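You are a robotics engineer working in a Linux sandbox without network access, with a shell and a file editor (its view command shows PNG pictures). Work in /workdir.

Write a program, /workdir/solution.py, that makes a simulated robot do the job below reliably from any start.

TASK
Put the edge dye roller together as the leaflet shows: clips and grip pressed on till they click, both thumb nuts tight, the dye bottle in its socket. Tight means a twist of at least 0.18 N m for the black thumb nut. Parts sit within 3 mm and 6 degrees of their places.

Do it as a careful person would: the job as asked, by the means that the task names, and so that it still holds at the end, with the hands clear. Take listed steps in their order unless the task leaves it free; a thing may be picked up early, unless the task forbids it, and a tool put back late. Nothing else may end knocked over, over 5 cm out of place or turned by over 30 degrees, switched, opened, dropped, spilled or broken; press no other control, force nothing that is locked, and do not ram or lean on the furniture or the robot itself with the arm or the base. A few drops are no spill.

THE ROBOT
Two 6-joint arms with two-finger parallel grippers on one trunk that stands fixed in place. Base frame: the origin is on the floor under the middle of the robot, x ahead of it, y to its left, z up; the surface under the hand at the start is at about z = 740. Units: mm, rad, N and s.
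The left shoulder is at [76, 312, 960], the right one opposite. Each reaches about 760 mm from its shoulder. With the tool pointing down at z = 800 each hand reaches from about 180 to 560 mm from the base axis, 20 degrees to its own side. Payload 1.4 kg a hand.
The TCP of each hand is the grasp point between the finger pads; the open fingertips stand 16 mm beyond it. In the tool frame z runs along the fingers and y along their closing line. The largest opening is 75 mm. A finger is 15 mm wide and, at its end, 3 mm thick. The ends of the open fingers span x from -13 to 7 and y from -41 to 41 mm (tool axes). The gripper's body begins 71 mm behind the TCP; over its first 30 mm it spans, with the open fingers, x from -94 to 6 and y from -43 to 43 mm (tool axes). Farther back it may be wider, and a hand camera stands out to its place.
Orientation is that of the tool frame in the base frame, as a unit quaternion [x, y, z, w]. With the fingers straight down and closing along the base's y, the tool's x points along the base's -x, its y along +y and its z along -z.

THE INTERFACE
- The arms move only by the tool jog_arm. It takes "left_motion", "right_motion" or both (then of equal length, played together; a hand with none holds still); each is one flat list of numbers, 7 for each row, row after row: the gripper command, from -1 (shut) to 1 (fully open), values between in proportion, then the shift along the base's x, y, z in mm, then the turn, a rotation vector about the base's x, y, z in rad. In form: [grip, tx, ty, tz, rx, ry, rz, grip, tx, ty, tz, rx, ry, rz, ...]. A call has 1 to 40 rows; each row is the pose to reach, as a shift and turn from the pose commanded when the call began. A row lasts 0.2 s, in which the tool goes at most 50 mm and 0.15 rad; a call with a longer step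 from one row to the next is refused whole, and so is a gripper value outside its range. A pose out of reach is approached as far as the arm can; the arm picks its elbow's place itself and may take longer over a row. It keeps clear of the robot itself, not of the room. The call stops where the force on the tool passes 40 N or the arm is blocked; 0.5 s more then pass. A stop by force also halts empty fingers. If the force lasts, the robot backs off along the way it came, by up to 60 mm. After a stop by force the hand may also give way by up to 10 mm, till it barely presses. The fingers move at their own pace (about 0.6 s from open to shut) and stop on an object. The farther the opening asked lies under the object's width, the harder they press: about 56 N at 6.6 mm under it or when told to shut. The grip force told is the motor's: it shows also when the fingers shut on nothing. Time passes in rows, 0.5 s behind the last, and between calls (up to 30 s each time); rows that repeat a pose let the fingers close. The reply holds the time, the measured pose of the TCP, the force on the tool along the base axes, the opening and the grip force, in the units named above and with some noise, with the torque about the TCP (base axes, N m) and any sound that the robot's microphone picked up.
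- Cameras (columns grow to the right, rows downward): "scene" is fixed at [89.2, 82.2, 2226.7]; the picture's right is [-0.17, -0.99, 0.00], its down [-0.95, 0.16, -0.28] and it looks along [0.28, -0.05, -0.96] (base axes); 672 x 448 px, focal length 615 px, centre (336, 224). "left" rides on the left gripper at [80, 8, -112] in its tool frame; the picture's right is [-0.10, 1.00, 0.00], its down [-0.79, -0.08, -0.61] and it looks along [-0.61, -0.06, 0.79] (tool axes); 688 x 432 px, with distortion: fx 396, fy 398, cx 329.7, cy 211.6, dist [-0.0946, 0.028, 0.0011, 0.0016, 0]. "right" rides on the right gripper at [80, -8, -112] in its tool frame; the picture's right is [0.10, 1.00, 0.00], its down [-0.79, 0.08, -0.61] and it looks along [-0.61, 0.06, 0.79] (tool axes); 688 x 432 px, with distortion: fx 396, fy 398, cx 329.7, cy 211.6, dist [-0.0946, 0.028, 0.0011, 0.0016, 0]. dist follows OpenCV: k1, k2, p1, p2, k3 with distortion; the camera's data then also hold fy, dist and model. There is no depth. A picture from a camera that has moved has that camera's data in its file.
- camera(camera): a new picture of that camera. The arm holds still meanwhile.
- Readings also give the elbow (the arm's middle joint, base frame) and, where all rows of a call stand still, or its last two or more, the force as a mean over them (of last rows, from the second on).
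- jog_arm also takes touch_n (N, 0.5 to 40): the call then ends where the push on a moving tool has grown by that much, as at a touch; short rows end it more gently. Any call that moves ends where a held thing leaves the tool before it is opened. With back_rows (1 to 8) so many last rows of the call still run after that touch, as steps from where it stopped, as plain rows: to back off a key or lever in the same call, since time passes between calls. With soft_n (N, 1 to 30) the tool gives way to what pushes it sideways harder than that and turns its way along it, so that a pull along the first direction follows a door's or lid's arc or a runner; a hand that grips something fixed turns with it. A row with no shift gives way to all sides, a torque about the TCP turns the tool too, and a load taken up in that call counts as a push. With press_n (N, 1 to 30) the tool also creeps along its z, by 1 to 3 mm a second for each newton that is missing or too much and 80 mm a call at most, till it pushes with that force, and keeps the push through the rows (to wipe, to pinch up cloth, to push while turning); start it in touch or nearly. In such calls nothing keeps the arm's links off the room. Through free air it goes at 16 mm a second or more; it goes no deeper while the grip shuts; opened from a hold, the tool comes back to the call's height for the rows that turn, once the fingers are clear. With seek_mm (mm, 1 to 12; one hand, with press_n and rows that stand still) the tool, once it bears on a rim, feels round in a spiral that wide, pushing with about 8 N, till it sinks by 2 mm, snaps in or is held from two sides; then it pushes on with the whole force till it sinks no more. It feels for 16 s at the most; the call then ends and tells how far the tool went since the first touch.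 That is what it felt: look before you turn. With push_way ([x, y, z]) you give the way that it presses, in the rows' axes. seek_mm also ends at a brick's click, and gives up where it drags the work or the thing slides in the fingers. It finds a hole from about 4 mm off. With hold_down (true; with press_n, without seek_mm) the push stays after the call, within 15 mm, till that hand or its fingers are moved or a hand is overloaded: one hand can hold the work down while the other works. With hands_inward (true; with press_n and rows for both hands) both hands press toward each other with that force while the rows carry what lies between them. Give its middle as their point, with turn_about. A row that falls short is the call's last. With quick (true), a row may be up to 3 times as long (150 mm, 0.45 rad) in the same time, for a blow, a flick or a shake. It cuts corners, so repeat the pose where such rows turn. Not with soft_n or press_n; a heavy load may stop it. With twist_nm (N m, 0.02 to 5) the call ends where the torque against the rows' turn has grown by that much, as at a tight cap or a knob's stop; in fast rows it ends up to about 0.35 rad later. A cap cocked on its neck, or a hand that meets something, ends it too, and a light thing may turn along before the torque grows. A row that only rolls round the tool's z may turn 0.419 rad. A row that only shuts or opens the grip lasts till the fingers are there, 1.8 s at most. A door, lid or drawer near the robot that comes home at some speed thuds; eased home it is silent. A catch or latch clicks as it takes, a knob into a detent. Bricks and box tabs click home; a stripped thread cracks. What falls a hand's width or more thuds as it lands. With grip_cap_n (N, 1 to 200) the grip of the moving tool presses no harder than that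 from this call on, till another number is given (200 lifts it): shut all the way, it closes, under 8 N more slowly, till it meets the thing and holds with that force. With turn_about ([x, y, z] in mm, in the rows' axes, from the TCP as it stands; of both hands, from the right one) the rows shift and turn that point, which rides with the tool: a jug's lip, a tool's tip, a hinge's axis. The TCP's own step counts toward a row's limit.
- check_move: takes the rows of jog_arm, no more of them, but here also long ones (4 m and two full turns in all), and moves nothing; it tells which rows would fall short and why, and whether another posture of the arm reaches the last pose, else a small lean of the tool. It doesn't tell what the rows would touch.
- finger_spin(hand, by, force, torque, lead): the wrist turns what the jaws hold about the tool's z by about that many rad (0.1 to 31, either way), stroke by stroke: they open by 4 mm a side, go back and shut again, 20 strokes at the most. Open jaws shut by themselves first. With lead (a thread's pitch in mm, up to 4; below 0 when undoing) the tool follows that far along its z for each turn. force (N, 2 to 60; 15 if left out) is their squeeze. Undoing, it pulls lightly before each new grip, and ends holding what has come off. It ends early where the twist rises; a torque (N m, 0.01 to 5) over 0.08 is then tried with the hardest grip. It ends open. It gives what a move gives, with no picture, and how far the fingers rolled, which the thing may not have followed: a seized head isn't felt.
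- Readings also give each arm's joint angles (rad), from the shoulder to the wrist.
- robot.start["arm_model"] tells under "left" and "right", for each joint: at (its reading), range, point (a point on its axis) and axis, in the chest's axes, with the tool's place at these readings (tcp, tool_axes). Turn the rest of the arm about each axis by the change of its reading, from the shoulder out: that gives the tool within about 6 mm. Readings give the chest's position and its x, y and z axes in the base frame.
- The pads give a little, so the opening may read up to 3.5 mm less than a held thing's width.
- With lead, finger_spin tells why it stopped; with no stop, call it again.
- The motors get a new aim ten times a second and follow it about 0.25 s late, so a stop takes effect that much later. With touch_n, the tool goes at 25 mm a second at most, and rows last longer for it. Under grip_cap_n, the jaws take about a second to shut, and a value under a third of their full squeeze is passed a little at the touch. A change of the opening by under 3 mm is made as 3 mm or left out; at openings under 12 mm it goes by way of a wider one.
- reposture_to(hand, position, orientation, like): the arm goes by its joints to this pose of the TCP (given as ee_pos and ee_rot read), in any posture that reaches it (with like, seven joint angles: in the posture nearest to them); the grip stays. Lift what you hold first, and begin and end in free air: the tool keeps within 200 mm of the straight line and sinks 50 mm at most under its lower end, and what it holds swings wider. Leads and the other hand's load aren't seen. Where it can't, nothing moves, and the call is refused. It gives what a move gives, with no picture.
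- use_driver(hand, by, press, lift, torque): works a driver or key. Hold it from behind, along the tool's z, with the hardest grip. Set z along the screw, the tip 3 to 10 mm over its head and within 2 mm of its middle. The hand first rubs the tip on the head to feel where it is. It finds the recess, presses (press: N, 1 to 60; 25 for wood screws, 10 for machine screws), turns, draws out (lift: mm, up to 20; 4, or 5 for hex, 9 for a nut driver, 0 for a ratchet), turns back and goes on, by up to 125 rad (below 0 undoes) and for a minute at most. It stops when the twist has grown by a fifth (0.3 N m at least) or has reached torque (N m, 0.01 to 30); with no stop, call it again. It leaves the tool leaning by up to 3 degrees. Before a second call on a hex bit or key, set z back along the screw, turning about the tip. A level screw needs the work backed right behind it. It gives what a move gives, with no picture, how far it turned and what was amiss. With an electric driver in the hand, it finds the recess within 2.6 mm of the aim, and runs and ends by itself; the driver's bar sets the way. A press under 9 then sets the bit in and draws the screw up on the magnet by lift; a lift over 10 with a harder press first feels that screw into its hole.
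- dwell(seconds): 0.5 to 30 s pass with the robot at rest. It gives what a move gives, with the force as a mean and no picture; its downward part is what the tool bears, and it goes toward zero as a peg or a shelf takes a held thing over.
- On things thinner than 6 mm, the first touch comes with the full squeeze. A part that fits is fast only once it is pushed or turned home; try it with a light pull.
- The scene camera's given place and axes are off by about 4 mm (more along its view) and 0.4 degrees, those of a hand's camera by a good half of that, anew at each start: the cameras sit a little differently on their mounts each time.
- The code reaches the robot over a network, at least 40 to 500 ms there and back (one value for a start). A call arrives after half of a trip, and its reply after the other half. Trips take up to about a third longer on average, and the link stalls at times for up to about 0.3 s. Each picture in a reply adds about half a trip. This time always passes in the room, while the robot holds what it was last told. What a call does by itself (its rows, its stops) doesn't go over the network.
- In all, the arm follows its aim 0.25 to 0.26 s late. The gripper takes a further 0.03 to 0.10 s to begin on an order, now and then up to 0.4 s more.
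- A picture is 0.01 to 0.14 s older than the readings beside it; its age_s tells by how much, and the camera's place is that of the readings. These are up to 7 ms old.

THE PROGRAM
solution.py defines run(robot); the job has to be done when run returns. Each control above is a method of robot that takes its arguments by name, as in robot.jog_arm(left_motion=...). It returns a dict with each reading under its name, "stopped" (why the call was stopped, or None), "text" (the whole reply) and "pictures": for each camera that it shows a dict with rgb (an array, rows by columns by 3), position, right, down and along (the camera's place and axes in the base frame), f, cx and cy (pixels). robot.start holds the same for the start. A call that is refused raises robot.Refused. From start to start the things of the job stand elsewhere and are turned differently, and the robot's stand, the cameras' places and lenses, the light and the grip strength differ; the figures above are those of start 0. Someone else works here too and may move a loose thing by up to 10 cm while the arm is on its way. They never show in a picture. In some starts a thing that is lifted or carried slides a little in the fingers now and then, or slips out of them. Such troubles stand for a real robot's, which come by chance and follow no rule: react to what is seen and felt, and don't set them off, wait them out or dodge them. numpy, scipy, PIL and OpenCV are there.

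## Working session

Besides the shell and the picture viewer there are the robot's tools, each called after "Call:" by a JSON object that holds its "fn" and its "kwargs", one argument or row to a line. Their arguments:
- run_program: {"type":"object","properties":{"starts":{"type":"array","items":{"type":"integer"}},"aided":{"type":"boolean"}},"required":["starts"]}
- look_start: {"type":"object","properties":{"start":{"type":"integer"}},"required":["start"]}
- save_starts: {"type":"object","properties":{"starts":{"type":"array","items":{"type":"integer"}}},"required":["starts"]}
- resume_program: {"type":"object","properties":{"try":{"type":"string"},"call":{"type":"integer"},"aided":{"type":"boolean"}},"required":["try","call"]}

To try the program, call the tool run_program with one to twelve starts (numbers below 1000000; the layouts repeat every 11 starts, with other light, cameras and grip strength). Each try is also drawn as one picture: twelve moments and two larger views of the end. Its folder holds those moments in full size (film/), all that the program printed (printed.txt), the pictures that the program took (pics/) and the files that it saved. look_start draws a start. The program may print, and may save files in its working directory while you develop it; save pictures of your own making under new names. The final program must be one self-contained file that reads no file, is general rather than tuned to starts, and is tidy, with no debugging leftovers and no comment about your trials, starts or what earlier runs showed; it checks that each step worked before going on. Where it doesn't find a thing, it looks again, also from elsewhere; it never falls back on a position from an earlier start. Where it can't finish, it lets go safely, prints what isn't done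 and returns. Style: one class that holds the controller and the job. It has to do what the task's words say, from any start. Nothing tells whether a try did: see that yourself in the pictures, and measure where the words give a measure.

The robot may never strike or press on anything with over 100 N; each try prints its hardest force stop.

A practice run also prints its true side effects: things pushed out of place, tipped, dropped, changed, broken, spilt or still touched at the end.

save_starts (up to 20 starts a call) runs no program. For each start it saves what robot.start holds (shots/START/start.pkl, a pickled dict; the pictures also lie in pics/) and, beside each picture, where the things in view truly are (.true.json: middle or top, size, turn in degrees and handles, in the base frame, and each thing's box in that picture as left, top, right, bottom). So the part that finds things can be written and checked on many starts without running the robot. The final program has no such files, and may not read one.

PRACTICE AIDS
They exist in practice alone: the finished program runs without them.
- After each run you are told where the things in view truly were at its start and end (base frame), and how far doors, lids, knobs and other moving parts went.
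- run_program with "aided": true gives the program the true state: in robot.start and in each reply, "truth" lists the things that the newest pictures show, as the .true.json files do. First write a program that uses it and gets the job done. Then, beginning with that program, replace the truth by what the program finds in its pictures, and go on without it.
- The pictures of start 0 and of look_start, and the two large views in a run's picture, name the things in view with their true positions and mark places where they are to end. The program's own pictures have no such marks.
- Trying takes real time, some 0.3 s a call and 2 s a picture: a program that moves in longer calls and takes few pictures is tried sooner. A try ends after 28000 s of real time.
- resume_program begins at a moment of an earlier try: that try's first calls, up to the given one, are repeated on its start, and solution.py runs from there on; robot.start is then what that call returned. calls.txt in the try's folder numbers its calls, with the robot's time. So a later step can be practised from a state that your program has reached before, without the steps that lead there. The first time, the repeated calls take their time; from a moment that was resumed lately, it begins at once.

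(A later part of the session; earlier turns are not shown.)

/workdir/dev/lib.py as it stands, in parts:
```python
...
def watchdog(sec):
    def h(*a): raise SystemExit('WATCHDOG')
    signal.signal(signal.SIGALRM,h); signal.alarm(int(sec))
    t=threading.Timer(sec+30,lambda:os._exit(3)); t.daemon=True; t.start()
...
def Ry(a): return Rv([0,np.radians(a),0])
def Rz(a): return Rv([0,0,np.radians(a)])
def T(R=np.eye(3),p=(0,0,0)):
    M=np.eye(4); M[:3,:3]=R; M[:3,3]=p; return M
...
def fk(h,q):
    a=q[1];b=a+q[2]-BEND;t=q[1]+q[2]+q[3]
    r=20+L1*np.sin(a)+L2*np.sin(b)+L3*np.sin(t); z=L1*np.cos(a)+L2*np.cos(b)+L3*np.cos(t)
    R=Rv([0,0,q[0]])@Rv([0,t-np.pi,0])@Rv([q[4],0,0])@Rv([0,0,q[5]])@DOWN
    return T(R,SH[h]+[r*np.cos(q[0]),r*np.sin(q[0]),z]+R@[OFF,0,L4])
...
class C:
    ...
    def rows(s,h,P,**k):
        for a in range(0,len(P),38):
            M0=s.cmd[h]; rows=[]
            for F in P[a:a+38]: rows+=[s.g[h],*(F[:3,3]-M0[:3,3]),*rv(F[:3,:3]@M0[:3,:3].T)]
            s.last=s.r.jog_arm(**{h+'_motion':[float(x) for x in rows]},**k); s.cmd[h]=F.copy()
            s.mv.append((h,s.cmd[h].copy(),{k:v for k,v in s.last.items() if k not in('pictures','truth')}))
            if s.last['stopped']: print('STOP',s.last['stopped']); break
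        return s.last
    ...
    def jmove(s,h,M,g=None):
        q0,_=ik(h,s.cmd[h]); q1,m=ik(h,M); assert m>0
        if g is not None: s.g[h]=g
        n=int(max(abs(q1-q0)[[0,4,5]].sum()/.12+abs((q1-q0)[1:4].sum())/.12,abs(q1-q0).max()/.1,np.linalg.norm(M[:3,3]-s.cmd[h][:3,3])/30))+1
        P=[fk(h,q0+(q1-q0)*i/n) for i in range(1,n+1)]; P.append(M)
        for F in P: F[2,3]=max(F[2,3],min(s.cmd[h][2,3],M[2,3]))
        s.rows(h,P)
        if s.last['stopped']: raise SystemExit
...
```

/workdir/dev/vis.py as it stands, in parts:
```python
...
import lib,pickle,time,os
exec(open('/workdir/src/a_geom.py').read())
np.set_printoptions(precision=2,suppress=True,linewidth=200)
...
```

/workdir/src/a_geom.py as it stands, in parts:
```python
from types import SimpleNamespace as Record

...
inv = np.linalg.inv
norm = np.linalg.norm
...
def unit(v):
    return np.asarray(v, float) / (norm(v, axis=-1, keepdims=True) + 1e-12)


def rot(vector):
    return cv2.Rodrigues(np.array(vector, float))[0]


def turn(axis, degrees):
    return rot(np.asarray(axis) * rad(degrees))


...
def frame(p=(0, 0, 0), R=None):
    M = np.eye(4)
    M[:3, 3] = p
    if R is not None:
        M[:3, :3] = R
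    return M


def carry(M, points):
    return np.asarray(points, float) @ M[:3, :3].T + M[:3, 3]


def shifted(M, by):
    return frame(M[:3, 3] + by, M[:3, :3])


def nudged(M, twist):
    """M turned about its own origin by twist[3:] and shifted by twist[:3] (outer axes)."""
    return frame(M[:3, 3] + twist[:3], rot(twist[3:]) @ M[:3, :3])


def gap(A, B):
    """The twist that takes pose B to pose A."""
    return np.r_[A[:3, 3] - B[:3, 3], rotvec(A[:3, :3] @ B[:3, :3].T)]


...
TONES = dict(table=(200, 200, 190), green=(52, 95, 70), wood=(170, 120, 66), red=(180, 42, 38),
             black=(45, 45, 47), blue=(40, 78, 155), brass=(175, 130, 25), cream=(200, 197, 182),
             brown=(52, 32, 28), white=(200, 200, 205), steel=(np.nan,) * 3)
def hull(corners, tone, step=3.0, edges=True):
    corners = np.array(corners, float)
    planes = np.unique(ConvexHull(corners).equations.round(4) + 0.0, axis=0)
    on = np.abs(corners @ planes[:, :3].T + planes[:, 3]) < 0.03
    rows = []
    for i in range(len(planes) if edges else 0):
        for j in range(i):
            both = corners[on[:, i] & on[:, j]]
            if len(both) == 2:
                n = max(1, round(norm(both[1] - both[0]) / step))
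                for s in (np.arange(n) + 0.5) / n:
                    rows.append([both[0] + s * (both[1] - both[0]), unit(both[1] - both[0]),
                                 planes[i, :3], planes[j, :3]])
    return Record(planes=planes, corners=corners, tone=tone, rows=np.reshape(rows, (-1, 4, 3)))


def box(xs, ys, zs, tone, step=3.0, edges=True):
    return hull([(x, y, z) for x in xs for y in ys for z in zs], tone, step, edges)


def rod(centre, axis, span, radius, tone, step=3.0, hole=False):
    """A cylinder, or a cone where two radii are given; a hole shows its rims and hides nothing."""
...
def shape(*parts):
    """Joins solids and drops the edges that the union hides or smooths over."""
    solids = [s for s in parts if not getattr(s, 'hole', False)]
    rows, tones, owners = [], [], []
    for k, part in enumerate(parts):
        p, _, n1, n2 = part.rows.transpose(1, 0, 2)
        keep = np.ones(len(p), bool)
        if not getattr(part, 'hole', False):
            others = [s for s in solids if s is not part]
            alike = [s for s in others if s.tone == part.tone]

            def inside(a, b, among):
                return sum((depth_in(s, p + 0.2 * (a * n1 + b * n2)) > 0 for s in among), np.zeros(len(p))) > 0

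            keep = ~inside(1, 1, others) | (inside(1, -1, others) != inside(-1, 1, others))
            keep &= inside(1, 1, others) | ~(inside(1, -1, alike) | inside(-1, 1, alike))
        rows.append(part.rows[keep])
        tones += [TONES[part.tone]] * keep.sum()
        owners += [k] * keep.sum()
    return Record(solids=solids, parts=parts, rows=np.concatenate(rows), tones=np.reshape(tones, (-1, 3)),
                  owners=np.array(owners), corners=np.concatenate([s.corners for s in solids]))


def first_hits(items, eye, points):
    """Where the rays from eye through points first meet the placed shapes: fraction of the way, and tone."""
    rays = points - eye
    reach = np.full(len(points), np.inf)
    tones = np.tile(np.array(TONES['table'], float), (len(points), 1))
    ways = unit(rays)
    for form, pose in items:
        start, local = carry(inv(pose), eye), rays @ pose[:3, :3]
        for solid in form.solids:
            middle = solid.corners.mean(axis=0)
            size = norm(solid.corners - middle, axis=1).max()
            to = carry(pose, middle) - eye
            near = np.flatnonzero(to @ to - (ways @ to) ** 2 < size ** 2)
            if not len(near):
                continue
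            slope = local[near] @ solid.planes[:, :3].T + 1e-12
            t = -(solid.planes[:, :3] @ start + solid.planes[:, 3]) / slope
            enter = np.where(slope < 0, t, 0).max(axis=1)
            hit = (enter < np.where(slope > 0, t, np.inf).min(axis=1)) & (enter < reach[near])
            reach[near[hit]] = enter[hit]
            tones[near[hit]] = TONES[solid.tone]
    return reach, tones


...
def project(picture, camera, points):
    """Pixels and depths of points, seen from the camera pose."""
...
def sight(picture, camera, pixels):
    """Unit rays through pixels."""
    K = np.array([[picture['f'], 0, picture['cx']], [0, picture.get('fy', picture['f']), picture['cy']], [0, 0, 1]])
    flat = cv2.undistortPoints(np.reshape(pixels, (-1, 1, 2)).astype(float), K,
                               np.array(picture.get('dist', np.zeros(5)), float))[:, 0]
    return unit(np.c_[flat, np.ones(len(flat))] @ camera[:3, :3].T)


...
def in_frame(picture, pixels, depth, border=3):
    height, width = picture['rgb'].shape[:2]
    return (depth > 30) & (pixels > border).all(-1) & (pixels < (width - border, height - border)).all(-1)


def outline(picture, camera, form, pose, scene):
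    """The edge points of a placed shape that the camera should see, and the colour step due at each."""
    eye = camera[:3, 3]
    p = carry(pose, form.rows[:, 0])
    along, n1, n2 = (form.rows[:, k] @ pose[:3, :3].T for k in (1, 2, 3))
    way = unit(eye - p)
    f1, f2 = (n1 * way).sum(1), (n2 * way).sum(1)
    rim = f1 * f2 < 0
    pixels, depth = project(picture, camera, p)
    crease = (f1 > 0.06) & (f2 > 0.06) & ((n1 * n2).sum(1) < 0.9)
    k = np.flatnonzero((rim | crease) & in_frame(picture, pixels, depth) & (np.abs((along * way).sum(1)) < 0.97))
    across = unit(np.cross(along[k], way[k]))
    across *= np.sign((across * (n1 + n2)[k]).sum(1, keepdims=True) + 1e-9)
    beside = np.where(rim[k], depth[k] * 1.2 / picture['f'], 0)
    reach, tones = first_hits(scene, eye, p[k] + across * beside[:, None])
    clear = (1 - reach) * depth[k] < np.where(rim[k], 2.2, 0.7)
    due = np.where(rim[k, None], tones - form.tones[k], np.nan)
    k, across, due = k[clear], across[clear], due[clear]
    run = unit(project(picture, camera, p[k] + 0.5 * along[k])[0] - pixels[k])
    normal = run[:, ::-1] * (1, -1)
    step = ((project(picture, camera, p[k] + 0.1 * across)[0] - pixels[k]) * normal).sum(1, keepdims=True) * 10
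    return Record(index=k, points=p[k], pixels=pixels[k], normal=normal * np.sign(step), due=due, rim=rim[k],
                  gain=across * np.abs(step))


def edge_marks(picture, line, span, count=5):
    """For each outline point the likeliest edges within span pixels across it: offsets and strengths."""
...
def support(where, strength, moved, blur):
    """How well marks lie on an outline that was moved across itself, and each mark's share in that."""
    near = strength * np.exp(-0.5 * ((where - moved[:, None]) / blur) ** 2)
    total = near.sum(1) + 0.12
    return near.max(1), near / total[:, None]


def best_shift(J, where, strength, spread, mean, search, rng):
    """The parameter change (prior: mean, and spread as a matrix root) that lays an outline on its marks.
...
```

View /workdir/tmp/a.png

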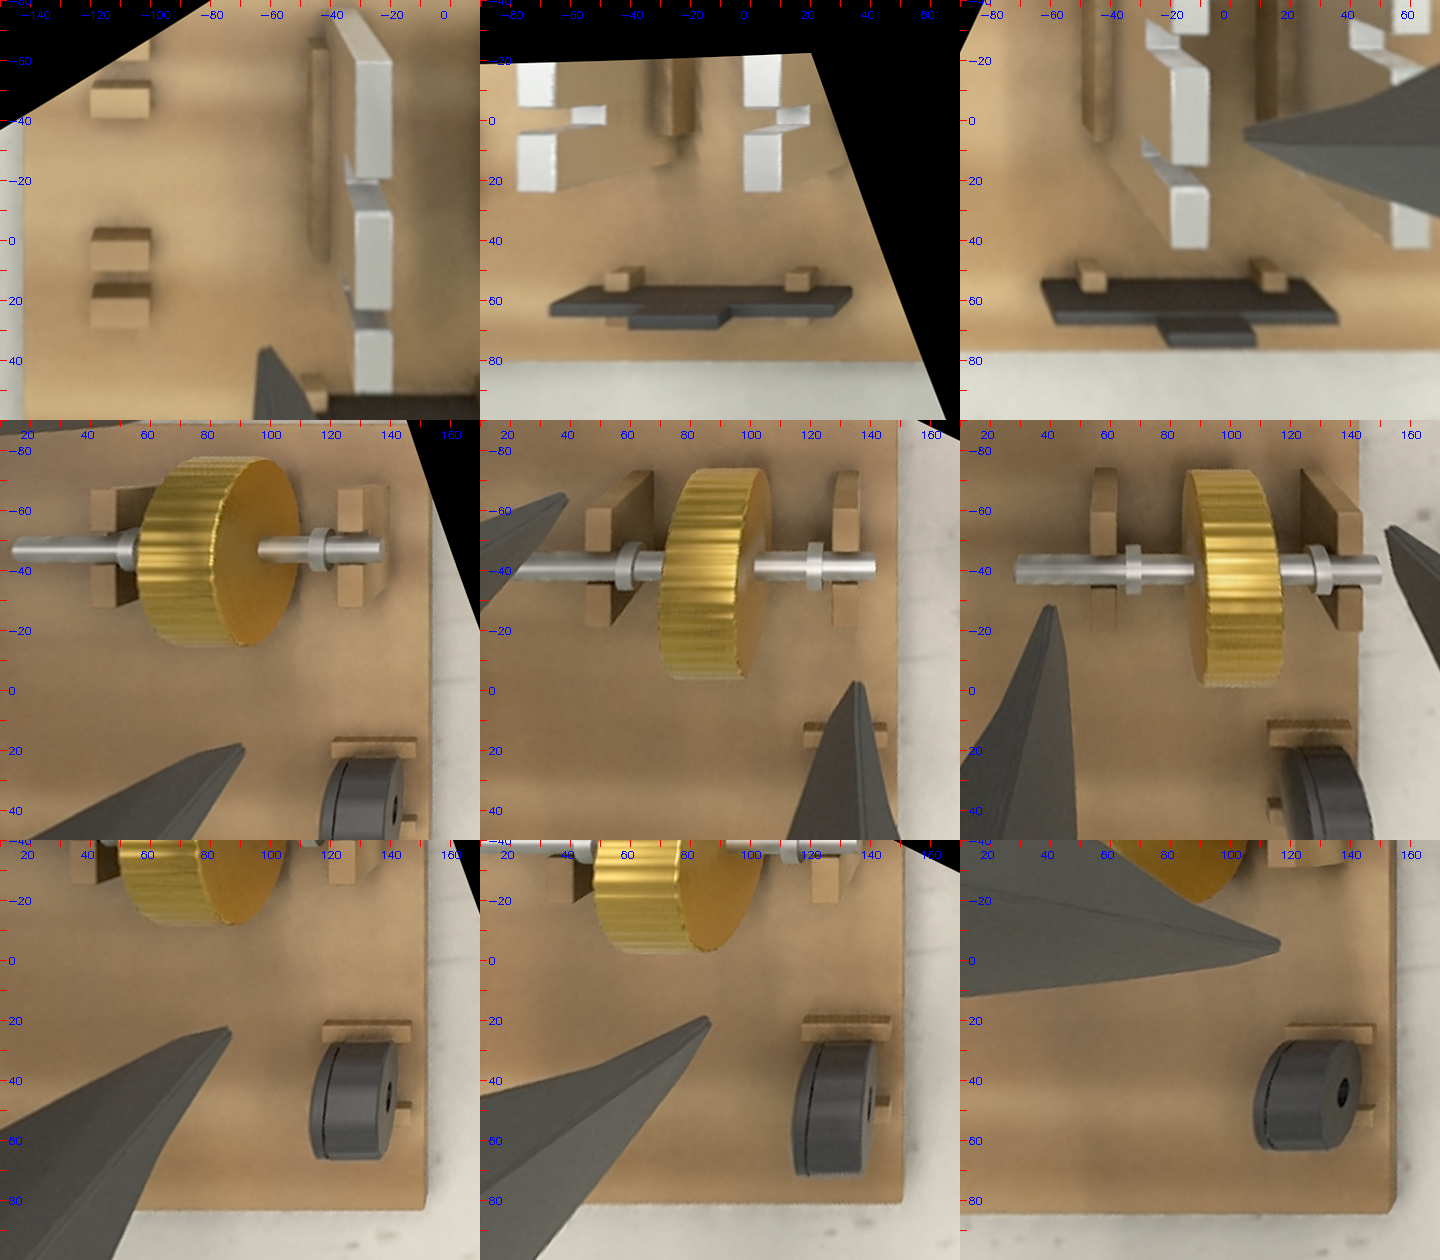

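```bash
cd /workdir; cat > src/b_parts.py <<'E'


# ---------------------------------------------------------------- the kit
# Each part is described as it sits in the finished roller, in the base's axes.

TABLE = 740.0
ORIGIN = np.zeros(3)
SIDES = (-1, 1)
LEVEL = np.eye(3)


def pinch(point, axis, width, face, cost=0.0):
    """Two opposite faces for the pads: where to aim, the closing line, and the faces' extent (low, high)."""
    return Record(point=np.array(point, float), axis=axis, width=width, face=np.array(face, float), cost=cost)


def kind(name, parts, seats=(), pinches=(), rests=(LEVEL,), fold=1, axis=Z, weight=0.0, entry=0.0, way=-Z):
    """fold: order of symmetry about axis; rests: ways it can lie; entry: travel along way from touch to seat."""
    form = shape(*parts)
    middle = (form.corners.min(axis=0) + form.corners.max(axis=0)) / 2
    return Record(name=name, form=form, seats=[frame(p) for p in seats], pinches=pinches, rests=rests, axis=axis,
                  spins=np.array([frame(R=turn(axis, 360 * k / fold)) for k in range(fold)]), weight=weight,
                  entry=entry, way=way, middle=middle, radius=norm(form.corners - middle, axis=1).max())


def base_solids():
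    solids = [box((-79.6, 79.6), (-99.8, 99.8), (0, 11.3), 'green', 4),
              rod((30.2, 78.2, 0), Z, (11.3, 27.6), 20.4, 'green'),
              rod((30.2, 78.2, 0), Z, (11.3, 27.6), 16.5, 'green', hole=True)]
    for s in SIDES:
        y, wall = 36.5 * s, (11.3, 25.3)
        solids += [box((62.7 * s, 77.7 * s), (-13.6, 39.7), (11.3, 67.4), 'green'),
                   rod((70 * s, 28, 0), Z, (67.4, 87.1), 2.6, 'steel', 2),
                   box((49.2 * s, 52.9 * s), (-19.7, 19.7), (11.3, 16.8), 'green'),
                   box((-12, 12), (99.8 * s, 122.2 * s), (0, 2.9), 'steel')]
        for t in SIDES:
            solids += [box((-49.7, 49.7), (y + 5.5 * t, y + 9.4 * t), wall, 'green'),
                       box((45.7 * t, 49.7 * t), (y - 5.5, y + 5.5), wall, 'green')]
    return solids


def prism(sides, radius, zs, tone):
    turns = (np.arange(sides) + 0.5) * 2 * np.pi / sides
    return hull([(radius * np.cos(a), radius * np.sin(a), z) for a in turns for z in zs], tone, 2)


BASE = kind('base', base_solids())
PARTS_BOARD = kind('parts board', [
    box((-85, 85), (-145, 145), (0, 8.3), 'wood', 5),
    *[box((-65, 5), (y + 5.5 * s, y + 11.3 * s), (8.3, 20), 'wood', 5) for y in (25, -35) for s in SIDES],
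    *[box((60 + 3 * s, 60 + 9 * s), (y - 4, y + 4), (8.3, 19), 'wood', 5) for y in (15, -45) for s in SIDES],
    *[box((x, x + 10), (-120, -100), (8.3, 17), 'wood', 5) for x in (-70, -50, 0, 20)]])
ROLLER_REST = kind('roller rest', [
    box((-90, 90), (-150, 150), (0, 8.3), 'wood', 5),
    *[box((40.4 * s, 50 * s), (-145, -20.4), (8.3, 20.2), 'wood', 5) for s in SIDES],
    *[box((-50 + 5 * s, -50 + 18 * s), (y - 4, y + 4), (8.3, 44), 'wood', 5) for y in (55, 135) for s in SIDES],
    *[box((40 + 13 * s, 40 + 17 * s), (117, 146), (8.3, 14), 'wood', 5) for s in SIDES]])
TROUGH = kind('trough', [
    box((-46, 46), (-24, 24), (0, 2), 'cream'),
    *[box((-47.8, 47.8), (24 * s, 25.8 * s), (0, 27.6), 'cream') for s in SIDES],
    *[box((46 * s, 47.8 * s), (-24, 24), (0, 27.6), 'cream') for s in SIDES]],
    seats=[(0, 0, 12)], fold=2, weight=0.4, entry=14,
    pinches=[pinch((0, 0, 23), Y, 52, ((-48, 0, 0), (48, 0, 28))),
             *[pinch((47 * s, 0, 21), X, 2, ((47 * s, -24, 2), (47 * s, 24, 28)), 3) for s in SIDES],
             pinch((0, 25, 21), Y, 2, ((-46, 25, 2), (46, 25, 28)), 3)])
CHEEK = kind('cheek', [
    box(xs, (-5, 5), (0, top), 'steel', 2) for xs, top in
    (((-45, -12.9), 46), ((-12.9, -3.3), 32), ((-3.3, 22.7), 46), ((22.7, 29), 30), ((29, 45), 46))],
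    seats=[(0, -36.5, 12), (0, 36.5, 12)], weight=1.1, entry=14,
    pinches=[pinch((4, 0, 39), Y, 10, ((-3, 0, 0), (22, 0, 46)))])
ROLLER = kind('roller', [
    rod(ORIGIN, Y, (-9.8, 9.8), 27.9, 'brass'), rod(ORIGIN, Y, (-63.4, 46.2), 4, 'steel', 2),
    *[rod((0, 28 * s, 0), Y, (-2.3, 2.3), 6.4, 'steel', 2) for s in SIDES]],
    seats=[(-8, 0, 48)], fold=24, axis=Y, weight=4.0, entry=16.5,
    pinches=[pinch((0, 0, 16), Y, 20, ((-14, 0, 5), (14, 0, 26)))])
WIPER = kind('wiper', [box((-2.5, 2.5), (-46, 46), (0, 15), 'black', 2),
                       box((-2.5, 2.5), (-13.5, 13.5), (15, 24), 'black', 2)],
             seats=[(25.9, 0, 42)], fold=2, weight=0.1, entry=16,
             pinches=[pinch((0, 0, 19), X, 5, ((0, -13, 0), (0, 13, 24))),
                      pinch((0, 0, 20), Y, 27, ((-2.5, 0, 15), (2.5, 0, 24)), 0.5)])
CLIP = kind('clip', [box((-13.8, 13.8), (-6.8, 6.8), (6, 14), 'red', 1.5),
                     box((-3.7, 3.7), (-3.9, 3.9), (0, 6), 'red', 1.5)],
            seats=[(-8, -36.5, 52), (-8, 36.5, 52)], fold=2, weight=0.05, entry=6,
            rests=(LEVEL, turn(X, 180), turn(X, 90), turn(Y, 90), turn(Y, 28)),
            pinches=[pinch((0, 0, 10), Y, 14, ((-14, 0, 6), (14, 0, 14))),
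                     pinch((0, 0, 10), X, 28, ((0, -7, 6), (0, 7, 14)), 0.3)])
GRIP = kind('grip', [rod(ORIGIN, Y, (-9.8, 9.8), 16, 'black', 2),
                     rod(ORIGIN, Y, (-4, 9.8), 4.2, 'black', 1.5, hole=True)],
            seats=[(-8, -60, 48)], fold=24, axis=Y, weight=0.2, entry=14, way=Y,
            rests=(LEVEL, turn(X, 90), turn(X, -90)),
            pinches=[pinch(ORIGIN, X, 32, ((0, -10, -2), (0, 10, 2)))])
PLATE = kind('plate', [
    *[box(xs, ys, (0, 4.8), 'steel') for xs, ys in (((-80, 80), (-29, -23.6)), ((-80, 80), (1.5, 29)),
                                                    ((-80, -31.4), (-23.6, 1.5)), ((15, 80), (-23.6, 1.5)))],
    *[rod((70 * s, 17, 0), Z, (0, 4.8), 3.8, 'steel', 1.5, hole=True) for s in SIDES]],
    seats=[(0, 11, 68)], weight=3.0, entry=19.5, pinches=[pinch((0, 0, 2.5), Y, 58, ((-80, 0, 0), (80, 0, 5)))])
FENCE = kind('fence', [
    box((-80, 80), (-13.5, 13.5), (0, 3.8), 'blue'), box((-35.6, 35.6), (-13.5, -8.6), (3.8, 20), 'blue'),
    *[rod((70 * s, 1.5, 0), Z, (0, 3.8), 3.8, 'blue', 1.5, hole=True) for s in SIDES]],
    seats=[(0, 26.5, 73)], weight=0.4, entry=14.5, pinches=[pinch((0, -11, 13), Y, 5, ((-35, -11, 4), (35, -11, 20)))])
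NUT = kind('nut', [rod(ORIGIN, Z, (12.6, 24.6), 13.7, 'black', 2), rod(ORIGIN, Z, (0, 12.6), 9.15, 'steel', 2),
                   rod(ORIGIN, Z, (0, 24.6), 3.1, 'black', 1.5, hole=True)],
           seats=[(-70, 28, 77), (70, 28, 77)], fold=24, weight=0.3, entry=10.5,
           rests=(LEVEL, turn(X, 180), turn(X, 90), turn(X, 70)),
           pinches=[pinch((0, 0, 19), Y, 27, ((-3, 0, 12.6), (3, 0, 25)))])
BOTTLE = kind('bottle', [
    rod(ORIGIN, Z, span, radius, tone) for span, radius, tone in
    (((0, 19.8), 16, 'brown'), ((19.8, 54.5), 16, 'white'), ((54.5, 59), 16, 'brown'), ((59, 69.2), (16, 8.8), 'brown'),
     ((69.2, 80.6), 8.8, 'white'), ((80.6, 97), (4.1, 1.8), 'white'))],
    seats=[(30.2, 78.2, 12)], fold=24, weight=0.6, entry=15.6, rests=(LEVEL, turn(X, 90)),
    pinches=[pinch((0, 0, z), Y, 32, ((-2, 0, 2), (2, 0, 59))) for z in (50, 36)])

STEPS = (TROUGH, CHEEK, ROLLER, WIPER, CLIP, GRIP, PLATE, FENCE, NUT, BOTTLE)
STOWED = ((PARTS_BOARD, ((CHEEK, (-30, 25, 9)), (CHEEK, (-30, -35, 9)), (WIPER, (60, -15, 9)))),
          (ROLLER_REST, ((ROLLER, (-50, 95, 41)), (GRIP, (40, 131, 25)), (PLATE, (0, -51, 21)), (FENCE, (0, -125, 21)))))


def lowest(form, pose):
    return carry(pose, form.corners)[:, 2].min()


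def resting(sort, R, place):
    """The pose of a part turned by R, with its middle over place and its lowest point at place's height."""
    pose = frame(place - R @ sort.middle, R)
    return shifted(pose, Z * (place[2] - lowest(sort.form, pose)))


def stances(sort, step):
    """The distinct orientations in which a part can lie on a level surface, step degrees apart."""
    found = []
    for k, R in enumerate(sort.rests):
        lean = abs((R @ sort.axis)[2])
        period = 360 / len(sort.spins) if lean > 0.99 else 360
        found += [(k, turn(Z, yaw) @ R) for yaw in np.arange(0, period - 1e-6, step)]
    return found
E
cat > src/c_arm.py <<'E'


# ---------------------------------------------------------------- the arm and its hand

DOWN = np.diag([-1.0, 1.0, -1.0])
UPPER_ARM, FOREARM, WRIST_LINK, ELBOW_BEND, SHOULDER_OUT = 264.0, 252.24, 74.0, 0.2402, 20.0
WRIST_TO_TCP = np.array([44.0, 0.0, 166.3])
LIMITS = np.array([(-1.6, 1.6), (-0.6, 1.9), (0.42, 2.8), (-1.5, 1.5), (-1.5, 1.5), (-2.03, 2.03)])
STIFFNESS = np.array([80.0, 80.0, 80.0, 10.0, 10.0, 10.0])
DRAG = np.array([3.5, -8.0, 8.0, 6.0, -5.0, 5.0]) * 1e-3
TRUNK_FRONT = 200.0
WIDEST = 75.0
FINGERTIP = 16.0


def forward(shoulder, q):
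    a, b, t = q[1], q[1] + q[2] - ELBOW_BEND, q[1] + q[2] + q[3]
    out = SHOULDER_OUT + UPPER_ARM * np.sin(a) + FOREARM * np.sin(b) + WRIST_LINK * np.sin(t)
    up = UPPER_ARM * np.cos(a) + FOREARM * np.cos(b) + WRIST_LINK * np.cos(t)
    R = rot(Z * q[0]) @ rot(Y * (t - np.pi)) @ rot(X * q[4]) @ rot(Z * q[5]) @ DOWN
    return frame(shoulder + (out * np.cos(q[0]), out * np.sin(q[0]), up) + R @ WRIST_TO_TCP, R)


def inverse(shoulder, poses):
    """Joint angles for tool poses, and the room left to the nearest limit (negative: out of reach)."""
    R = poses[..., :3, :3]
    wrist = poses[..., :3, 3] - R @ WRIST_TO_TCP - shoulder
    az = np.arctan2(wrist[..., 1], wrist[..., 0])
    c, s = np.cos(az), np.sin(az)
    across = c[..., None] * R[..., 1, :] - s[..., None] * R[..., 0, :]
    t = np.pi + np.arctan2(-c * R[..., 0, 2] - s * R[..., 1, 2], -R[..., 2, 2])
    out = np.hypot(wrist[..., 0], wrist[..., 1]) - SHOULDER_OUT - WRIST_LINK * np.sin(t)
    up = wrist[..., 2] - WRIST_LINK * np.cos(t)
    stretch = (out ** 2 + up ** 2 - UPPER_ARM ** 2 - FOREARM ** 2) / (2 * UPPER_ARM * FOREARM)
    bend = np.arccos(np.clip(stretch, -1, np.cos(LIMITS[2, 0] - ELBOW_BEND)))
    a = np.arctan2(out, up) - np.arctan2(FOREARM * np.sin(bend), UPPER_ARM + FOREARM * np.cos(bend))
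    q = np.stack([az, a, bend + ELBOW_BEND, t - a - bend - ELBOW_BEND, np.arcsin(np.clip(across[..., 2], -1, 1)),
                  np.arctan2(-across[..., 0], across[..., 1])], -1)
    room = np.minimum(q - LIMITS[:, 0], LIMITS[:, 1] - q)
    room[..., 2] = np.minimum(LIMITS[2, 1] - q[..., 2], (np.cos(LIMITS[2, 0] - ELBOW_BEND) - stretch) * 2)
    camera = poses[..., 0, 3] + R[..., 0, :] @ (80.0, 0.0, -112.0)
    nearest = np.minimum(camera, wrist[..., 0] + shoulder[0] + 20)
    height = np.minimum(poses[..., 2, 3] + R[..., 2, :] @ (80.0, 0.0, -112.0), wrist[..., 2] + shoulder[2])
    return q, np.minimum(room.min(-1), np.maximum(nearest - TRUNK_FRONT, height - 1020) / 150)


def jacobian(shoulder, q):
    here = forward(shoulder, q)
    moved = [forward(shoulder, q + step) for step in np.eye(6) * 1e-5]
    spins = [M[:3, :3] @ here[:3, :3].T for M in moved]
    return np.array([np.r_[M[:3, 3] - here[:3, 3], S[2, 1], S[0, 2], S[1, 0]] for M, S in zip(moved, spins)]).T / 1e-5


def finger_shape(side):
    """The part of a finger that the hand's camera sees, with its pad in the plane y = 0."""
    knee = [(7.05, 0.06, -11), (7.05, 7.54, -11), (-29.5, 0.9, -11), (-29.5, 2.9, -11)]
    tip = [(x, y, 16.1) for x in (-5.4, 6.9) for y in (0.06, 2.84)]
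    root = [(7.5, 0.06, -50), (7.5, 23.4, -50), (-40.2, 0.9, -30), (-40.2, 2.9, -30)]
    form = shape(hull(np.array(tip + knee) * (1, side, 1), 'black', 1.5),
                 hull(np.array(knee + root) * (1, side, 1), 'black', 3))
    x, z = form.rows[:, 0, 0], form.rows[:, 0, 2]
    seen = (z > -45) & ((z > -27) | (x > 0))
    form.rows, form.tones = form.rows[seen], form.tones[seen]
    return form


FINGERS = {side: finger_shape(side) for side in SIDES}
KNUCKLES = {side: shape(hull(np.array([(x, y, z) for x, z in ((8, -46), (8, -75), (-100, -75), (-100, -40), (-60, -30),
                                                              (-40, -22)) for y in (-0.5, 25 if z < -39 else 6)])
                             * (1, side, 1), 'black', edges=False)) for side in SIDES}
PALM = shape(box((-100, 10), (-64, 64), (-100, -60), 'black', edges=False))


def hand_items(tool, opening):
    """The hand as placed shapes that can hide things from its camera."""
    return [(PALM, tool)] + [(forms[side], tool @ frame((0, side * opening / 2, 0)))
                             for side in SIDES for forms in (FINGERS, KNUCKLES)]


def along_line(corners, step):
    corners = np.array(corners, float)
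    return np.concatenate([np.linspace(a, b, int(norm(b - a) / step) + 2) for a, b in zip(corners, corners[1:])])


def lattice(low, high, step):
    axes = [np.linspace(a, b, int((b - a) / step + 0.999) + 1) for a, b in zip(low, high)]
    return np.stack(np.meshgrid(*axes), -1).reshape(-1, 3)


FINGER_SKIN = np.concatenate([
    along_line([(7, 0, -20), (7, 0, 16), (-5.4, 0, 16), (-30, 0, -10)], 3.5),
    along_line([(7, 7.5, -11), (7, 2.9, 16), (-5.4, 2.9, 16), (-30, 5, -10)], 3.5),
    along_line([(7, 7.5, -11), (8, 24, -52), (9, 24, -70)], 6), along_line([(7, 0, -20), (9, 0, -60)], 8),
    along_line([(-30, 2, -10), (-48, 3, -23), (-68, 4, -33), (-102, 5, -41), (-102, 24, -56), (8, 24, -52)], 7),
    along_line([(-30, 7, -11), (-50, 20, -42)], 7), along_line([(-12, 6, -4), (-20, 21, -45)], 7)])
HAND_SKIN = np.concatenate([
    lattice((-100, -48, -62), (12, 48, -62), 20), lattice((12, -48, -95), (12, 48, -75), 20),
    lattice((-100, -48, -95), (-100, 48, -95), 20), along_line([(-10, 0, -114), (70, 0, -114)], 9),
    lattice((66, -24, -138), (106, 24, -100), 14), lattice((-90, -45, -215), (0, 45, -125), 45)])


def skin(opening):
    """Points on the hand's outside, in the tool frame."""
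    return np.concatenate([(FINGER_SKIN + Y * opening / 2) * (1, side, 1) for side in SIDES] + [HAND_SKIN])


def on_pad(points):
    """Whether points, given in the tool frame, lie within a pad's outline."""
    x, z = points[..., 0], points[..., 2]
    return (x < 6.5) & (z < 15.5) & (z > -14) & (x > z - 20.5)


def grasps_of(sort):
    """Tool poses in the part's frame for all its pinches, ordered by (pinch and depth and flip, lean)."""
    poses, widths, costs, spots = [], [], [], []
    for p in sort.pinches:
        face = lattice(*p.face, 1.5)
        for depth in (1.0, 3.0, 5.5, 8.5, 12.5):
            for flip in SIDES:
                for lean in np.arange(0, 360, LEAN_STEP):
                    z = turn(p.axis, lean) @ -Z
                    R = np.array([np.cross(p.axis * flip, z), p.axis * flip, z]).T
                    pose = frame(p.point - R @ (0.5, 0, FINGERTIP - depth), R)
                    held = face[on_pad(carry(inv(pose), face))]
                    extent = np.sqrt(held.var(axis=0).sum()) if len(held) > 3 else 0.0
                    poses.append(pose)
                    widths.append(p.width)
                    costs.append(p.cost + (3.5 / extent) ** 2 if extent > 1.7 else np.inf)
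                    spots.append(held.mean(axis=0) if len(held) else p.point)
    return Record(poses=np.array(poses), widths=np.array(widths, float), costs=np.array(costs), spots=np.array(spots))


LEAN_STEP = 7.5


# ---------------------------------------------------------------- free space
# What stands on the table is kept as a map of heights, one cell a square millimetre.

MAP_CORNER, MAP_SIZE = np.array([130, -820]), (800, 1640)
MARGINS = (1, 2, 4, 8)


def height_maps(items):
    """The heights of placed shapes, grown by each of MARGINS."""
    tops = np.full(MAP_SIZE, TABLE, np.float32)
    for form, pose in items:
        for solid in form.solids:
            corners = carry(pose, solid.corners)[:, :2] - MAP_CORNER
            (x0, y0), (x1, y1) = (np.clip(np.round(c), 0, MAP_SIZE).astype(int)
                                  for c in (corners.min(axis=0), corners.max(axis=0) + 1))
            normals = solid.planes[:, :3] @ pose[:3, :3].T
            offsets = solid.planes[:, 3] - normals @ pose[:3, 3]
            x, y = np.arange(x0, x1)[:, None] + MAP_CORNER[0], np.arange(y0, y1) + MAP_CORNER[1]
            top, bottom = np.full((2, x1 - x0, y1 - y0), np.inf) * np.reshape((1, -1), (2, 1, 1))
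            for n, d in zip(normals, offsets):
                z = -(n[0] * x + n[1] * y + d) / (n[2] if abs(n[2]) > 1e-4 else 1e-4)
                top, bottom = (top, np.maximum(bottom, z)) if n[2] < -1e-4 else (np.minimum(top, z), bottom)
            tops[x0:x1, y0:y1] = np.maximum(tops[x0:x1, y0:y1], np.where(top > bottom, top, 0))
    return [cv2.dilate(tops, cv2.getStructuringElement(cv2.MORPH_ELLIPSE, (2 * m + 1,) * 2)) + m for m in MARGINS]


def height_at(heights, points):
    cells = np.clip(np.round(points[..., :2] - MAP_CORNER), 0, np.subtract(MAP_SIZE, 1)).astype(np.int32)
    return heights[cells[..., 0], cells[..., 1]]


def clearance(maps, poses, points):
    """For each pose the widest of MARGINS that the points, riding with it, keep from everything; else 0."""
    room = np.zeros(len(poses))
    for first in range(0, len(poses), 500):
        left = np.arange(first, min(first + 500, len(poses)))
        block = poses[left].astype(np.float32)
        placed = points.astype(np.float32) @ block[:, :3, :3].transpose(0, 2, 1) + block[:, None, :3, 3]
        for margin, heights in zip(MARGINS, maps):
            free = (placed[..., 2] >= height_at(heights, placed)).all(axis=1)
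            left, placed = left[free], placed[free]
            room[left] = margin
    return room
E
cat > src/d_see.py <<'E'


# ---------------------------------------------------------------- finding and measuring shapes

WORK_AREA = np.array([(230.0, -660.0), (800.0, 660.0)])


def on_level(picture, camera, pixels, height):
    rays = sight(picture, camera, pixels)
    return camera[:3, 3] + rays * ((height - camera[2, 3]) / np.minimum(rays[:, 2], -0.02))[:, None]


def white_balance(picture, camera):
    """Gains that give the table top its usual colour."""
    spots = lattice((*WORK_AREA[0], TABLE), (*WORK_AREA[1], TABLE), 8)
    pixels, depth = project(picture, camera, spots)
    u, v = pixels[in_frame(picture, pixels, depth)].astype(int).T
    colours = picture['rgb'][v, u].astype(float)
    low, high = np.percentile(colours.min(axis=1), (72, 92))
    table = colours[(colours.min(axis=1) >= low) & (colours.min(axis=1) <= high)]
    return (TONES['table'] / table.mean(axis=0)).astype(np.float32)


def likeness(colours, tones):
    """How well colours pass for tones in some light or shade, from 0 to 1."""
    tones = np.asarray(tones, np.float32)
    size = norm(tones, axis=-1)
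    along = (colours * tones).sum(-1) / size
    near = np.clip(along, 0.45 * size, 1.25 * size + 45)
    off = (colours * colours).sum(-1) - 2 * near * along + near * near
    return np.exp(-0.5 * off / (9 + 0.09 * near) ** 2)


def agreement(picture, line, where, strength, moved):
    """How well a picture bears out an outline, in edges and in colour, from 0 to 1."""
    fit = support(where, strength, moved, 1.0)[0]
    known = np.nan_to_num(norm(line.due, axis=1)) > 45
    inner = line.pixels + (moved[:, None] - 2.2) * line.normal
    colours = cv2.remap(picture['levels'], inner[None].astype(np.float32), None, cv2.INTER_LINEAR)[0]
    fit[known] *= 0.3 + 0.7 * likeness(colours[known], line.tones[known])
    weight = np.where(line.rim, 1.0, 0.35)
    return fit @ weight / (weight.sum() + 5)


def align(picture, camera, form, expected, spread, others, rng, seed=None):
    """Lays a shape on its edges, given its expected pose and that pose's covariance.

    Gives the pose, the information gained, the agreement and the number of edge points; None if out of sight."""
    root = np.linalg.cholesky(spread)
    pose, span = (expected, None) if seed is None else (seed, 9)
    for _ in range(5):
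        line = outline(picture, camera, form, pose, others + [(form, pose)])
        if len(line.points) < 12:
            return None
        J = np.c_[line.gain, np.cross(line.points - pose[:3, 3], line.gain)]
        if span is None:
            span = int(np.clip(3 * np.percentile(norm(J @ root, axis=1), 75), 4, 36))
        where, strength = edge_marks(picture, line, span)
        change, information = best_shift(J, where, strength, root, gap(expected, pose), span > 5, rng)
        pose, moved = nudged(pose, change), J @ change
        if span <= 4 and np.percentile(np.abs(moved), 90) < 1.2:
            break
        span = max(4, span // 3)
    return Record(pose=pose, information=information, count=len(J),
                  agreement=agreement(picture, line, where, strength, moved))


def rescaled(picture, scale):
    levels = cv2.resize(picture['levels'], None, fx=scale, fy=scale,
                        interpolation=cv2.INTER_AREA if scale < 1 else cv2.INTER_CUBIC)
    return dict(picture, rgb=levels, levels=levels, f=picture['f'] * scale, fy=picture.get('fy', picture['f']) * scale,
                cx=(picture['cx'] + 0.5) * scale - 0.5, cy=(picture['cy'] + 0.5) * scale - 0.5)


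def covered(picture, camera, items, grow):
    """A mask of the pixels that placed shapes cover."""
    mask = np.zeros(picture['rgb'].shape[:2], np.uint8)
    for form, pose in items:
        for solid in form.solids:
            pixels, depth = project(picture, camera, carry(pose, solid.corners))
            if (depth > 5).sum() >= 3:
                cv2.fillConvexPoly(mask, cv2.convexHull(pixels[depth > 5].round().astype(np.int32)), 1)
    return cv2.dilate(mask, np.ones((2 * grow + 1,) * 2, np.uint8)) > 0


def edge_responses(picture, hidden, pad):
    """A function that gives, for a direction (0 to 11) and a tone or None, where edges of that sort lie."""
    levels = cv2.GaussianBlur(picture['levels'], (0, 0), 0.7)
    gx, gy = (cv2.Sobel(levels, cv2.CV_32F, *order) / 8 for order in ((1, 0), (0, 1)))
    xx, xy, yy = (gx * gx).sum(2), (gx * gy).sum(2), (gy * gy).sum(2)
    floor = (1.5 + 0.02 * levels.mean(axis=2)) ** 2

    @cache
    def alike(tone):
        return likeness(levels, tone)

    @cache
    def response(direction, tone):
        c, s = np.cos(direction * np.pi / 6), np.sin(direction * np.pi / 6)
        edge = np.maximum(np.float32(c * c - s * s) * (xx - yy) + np.float32(4 * c * s) * xy, 0) / (xx + yy + floor)
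        if tone is not None:
            inner, outer = (np.roll(alike(tone), (round(k * s), round(k * c)), (0, 1)) for k in (2, -2))
            edge = edge * (0.1 + 0.9 * inner) * (1 - 0.8 * outer)
        edge = cv2.GaussianBlur(cv2.dilate(edge, np.ones((3, 3), np.uint8)), (0, 0), 0.8)
        return np.pad(np.where(hidden, np.float32(0.25), edge), pad, constant_values=0.2)

    return response


def scan(picture, camera, sort, turns, low, high, floor, hiding):
    """Slides a part's outlines over the stretch of table from low to high; gives (score, pose), best first.

    turns: the orientations to try; floor: the height it would rest on; hiding: placed shapes in front of it."""
    centre = np.r_[(low + high) / 2, floor]
    distance = norm(centre - camera[:3, 3])
    scale = float(np.clip((14 + sort.radius / 5) * distance / (sort.radius * picture['f']), 0.15, 1.5))
    small, pad = rescaled(picture, scale), 200
    response = edge_responses(small, covered(small, camera, hiding, 2), pad)
    size = np.array(small['rgb'].shape[1::-1])
    tiles = np.ceil((high - low) / (0.3 * distance)).astype(int)
    half = np.r_[(high - low) / tiles / 2, 0]
    found = []
    for index in np.ndindex(*tiles):
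        place = np.r_[low, floor] + half * (2 * np.r_[index, 0] + 1)
        aloft = place + Z * sort.middle[2]
        window, depth = project(small, camera, aloft + half * [(a, b, 0) for a in SIDES for b in SIDES])
        (u0, v0), (u1, v1) = (np.clip(w, 0, size).astype(int) for w in (window.min(axis=0), window.max(axis=0) + 1))
        if depth.min() < 60 or u1 - u0 < 3 or v1 - v0 < 3:
            continue
        for R in turns:
            pose = resting(sort, R, place)
            middle = carry(pose, sort.middle)
            line = outline(small, camera, sort.form, pose, [(sort.form, pose)], border=-pad)
            offsets = np.clip(np.round(line.pixels - project(small, camera, middle)[0]), -pad, pad).astype(int) + pad
            directions = np.round(np.arctan2(*line.normal.T[::-1]) * 6 / np.pi).astype(int) % 12
            known = np.nan_to_num(norm(line.due, axis=1)) > 45
            total, weights = np.zeros((v1 - v0, u1 - u0), np.float32), 1e-6
            for k in np.linspace(0, len(offsets) - 1, min(len(offsets), 70)).astype(int):
                edges = response(directions[k], tuple(line.tones[k])) if known[k] else response(directions[k] % 6, None)
                weight = 1.0 if line.rim[k] else 0.4
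                total += np.float32(weight) * edges[v0 + offsets[k, 1]:, u0 + offsets[k, 0]:][:v1 - v0, :u1 - u0]
                weights += weight
            for _ in range(2):
                v, u = np.unravel_index(total.argmax(), total.shape)
                spot = on_level(small, camera, (u0 + u, v0 + v), middle[2])[0]
                found.append((total[v, u] / weights, shifted(pose, spot - middle)))
                cv2.circle(total, (int(u), int(v)), 10, 0, -1)
    return sorted(found, key=lambda f: -f[0])
E
python3 - <<'E'
s=open('/workdir/src/a_geom.py').read()
s=s.replace("from types import","from functools import cache\nfrom types import")
s=s.replace("def outline(picture, camera, form, pose, scene):","def outline(picture, camera, form, pose, scene, border=3):")
s=s.replace("k = np.flatnonzero((rim | crease) & in_frame(picture, pixels, depth) & (np.abs((along * way).sum(1)) < 0.97))","end_on = np.abs((along * way).sum(1)) > 0.97\n    k = np.flatnonzero((rim | crease) & in_frame(picture, pixels, depth, border) & ~end_on)")
s=s.replace("gain=across * np.abs(step))","tones=form.tones[k], gain=across * np.abs(step))")
s=s.replace("""    rows, tones, owners = [], [], []
    for k, part in enumerate(parts):""","""    rows, tones = [], []
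    for part in parts:""").replace("        owners += [k] * keep.sum()\n","").replace("owners=np.array(owners), ","").replace("solids=solids, parts=parts, ","solids=solids, ")
s=s.replace("""    return Record(planes=planes, corners=corners, tone=tone, rows=np.reshape(rows, (-1, 4, 3)))""","""    middle = corners.mean(axis=0)
    return Record(planes=planes, corners=corners, tone=tone, rows=np.reshape(rows, (-1, 4, 3)), hole=False,
                  middle=middle, radius=norm(corners - middle, axis=1).max())""")
s=s.replace("not getattr(s, 'hole', False)","not s.hole").replace("not getattr(part, 'hole', False)","not part.hole")
s=s.replace("""            middle = solid.corners.mean(axis=0)
            size = norm(solid.corners - middle, axis=1).max()
            to = carry(pose, middle) - eye
            near = np.flatnonzero(to @ to - (ways @ to) ** 2 < size ** 2)
""","""            to = solid.middle - start
            near = np.flatnonzero(to @ to - (ways @ to) ** 2 < solid.radius ** 2)
""").replace("    ways = unit(rays)\n    for form, pose in items:\n        start, local = carry(inv(pose), eye), rays @ pose[:3, :3]\n","    for form, pose in items:\n        start, local = (eye - pose[:3, 3]) @ pose[:3, :3], rays @ pose[:3, :3]\n        ways = unit(local)\n")
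s=s.replace("Record(index=k, points","Record(points")
open('/workdir/src/a_geom.py','w').write(s)
E
cat > dev/env.py <<'E'
import sys,os; sys.path.insert(0,'/workdir/dev'); os.environ['OPENBLAS_NUM_THREADS']='1'
import lib,pickle,time,json,glob
for _f in sorted(glob.glob('/workdir/src/*.py')): exec(compile(open(_f).read(),_f,'exec'))
np.set_printoptions(precision=2,suppress=True,linewidth=200)
rng=np.random.default_rng(0)
def draw(p,cam,items,scene,sc=2,col=(255,0,255),im=None):
    if im is None: im=cv2.resize(p['rgb'],None,fx=sc,fy=sc,interpolation=cv2.INTER_CUBIC)
    for f,M in items:
        for q in outline(p,cam,f,M,scene).pixels: cv2.circle(im,tuple(((q+.5)*sc*16-8).round().astype(int)),11,col,-1,cv2.LINE_AA,4)
    return im
def show(ims,out='/workdir/tmp/a.png',cols=2,flip=False):
    ims=[(i[::-1,::-1] if flip else i) for i in ims]
    H=max(i.shape[0] for i in ims);W=max(i.shape[1] for i in ims)
    ims=[np.pad(i,((0,H-i.shape[0]),(0,W-i.shape[1]),(0,0))) for i in ims]
    while len(ims)%cols: ims.append(ims[0]*0)
    cv2.imwrite(out,np.vstack([np.hstack(ims[i:i+cols]) for i in range(0,len(ims),cols)])[:,:,::-1])
NAMES={'dye trough':TROUGH,'small dye bottle':BOTTLE,'bearing cheek':CHEEK,'black wiper bar':WIPER,'brass roller':ROLLER,'steel work plate':PLATE,'blue guide fence':FENCE,'red bearing clip':CLIP,'black turning grip':GRIP,'black thumb nut':NUT,'roller parts board':PARTS_BOARD,'roller rest':ROLLER_REST}
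E
cat > solution.py <<'E'
import sys; sys.path.insert(0,'/workdir/dev')
from lib import *
def run(robot):
    watchdog(300); c=C(robot)
    for h,s in(('left',1),('right',-1)): c.jmove(h,T(Rz(55*s)@Ry(-15)@DOWN,[250,560*s,1010]))
    r=robot.camera(camera='scene'); pickle.dump((r['pictures']['scene'],{k:v for k,v in c.last.items() if k!='pictures'}),open('scene.pkl','wb'))
E
timeout 100 python3 -c "
import time;t=time.time()
exec(open('/workdir/dev/env.py').read());print(time.time()-t)
S=np.array([60,300,960.]);q=np.array([.3,.6,1.2,.7,-.4,.9]);print(inverse(S,forward(S,q)),abs(forward(S,q)-lib.fk('left',q)).max())
"; timeout 100 python3 dev/mock.py
```

```text
0.8999733924865723
(array([ 0.3,  0.6,  1.2,  0.7, -0.4,  0.9]), np.float64(0.8000000000000004)) 0.0
calls 2 pics 1 rows 32
```

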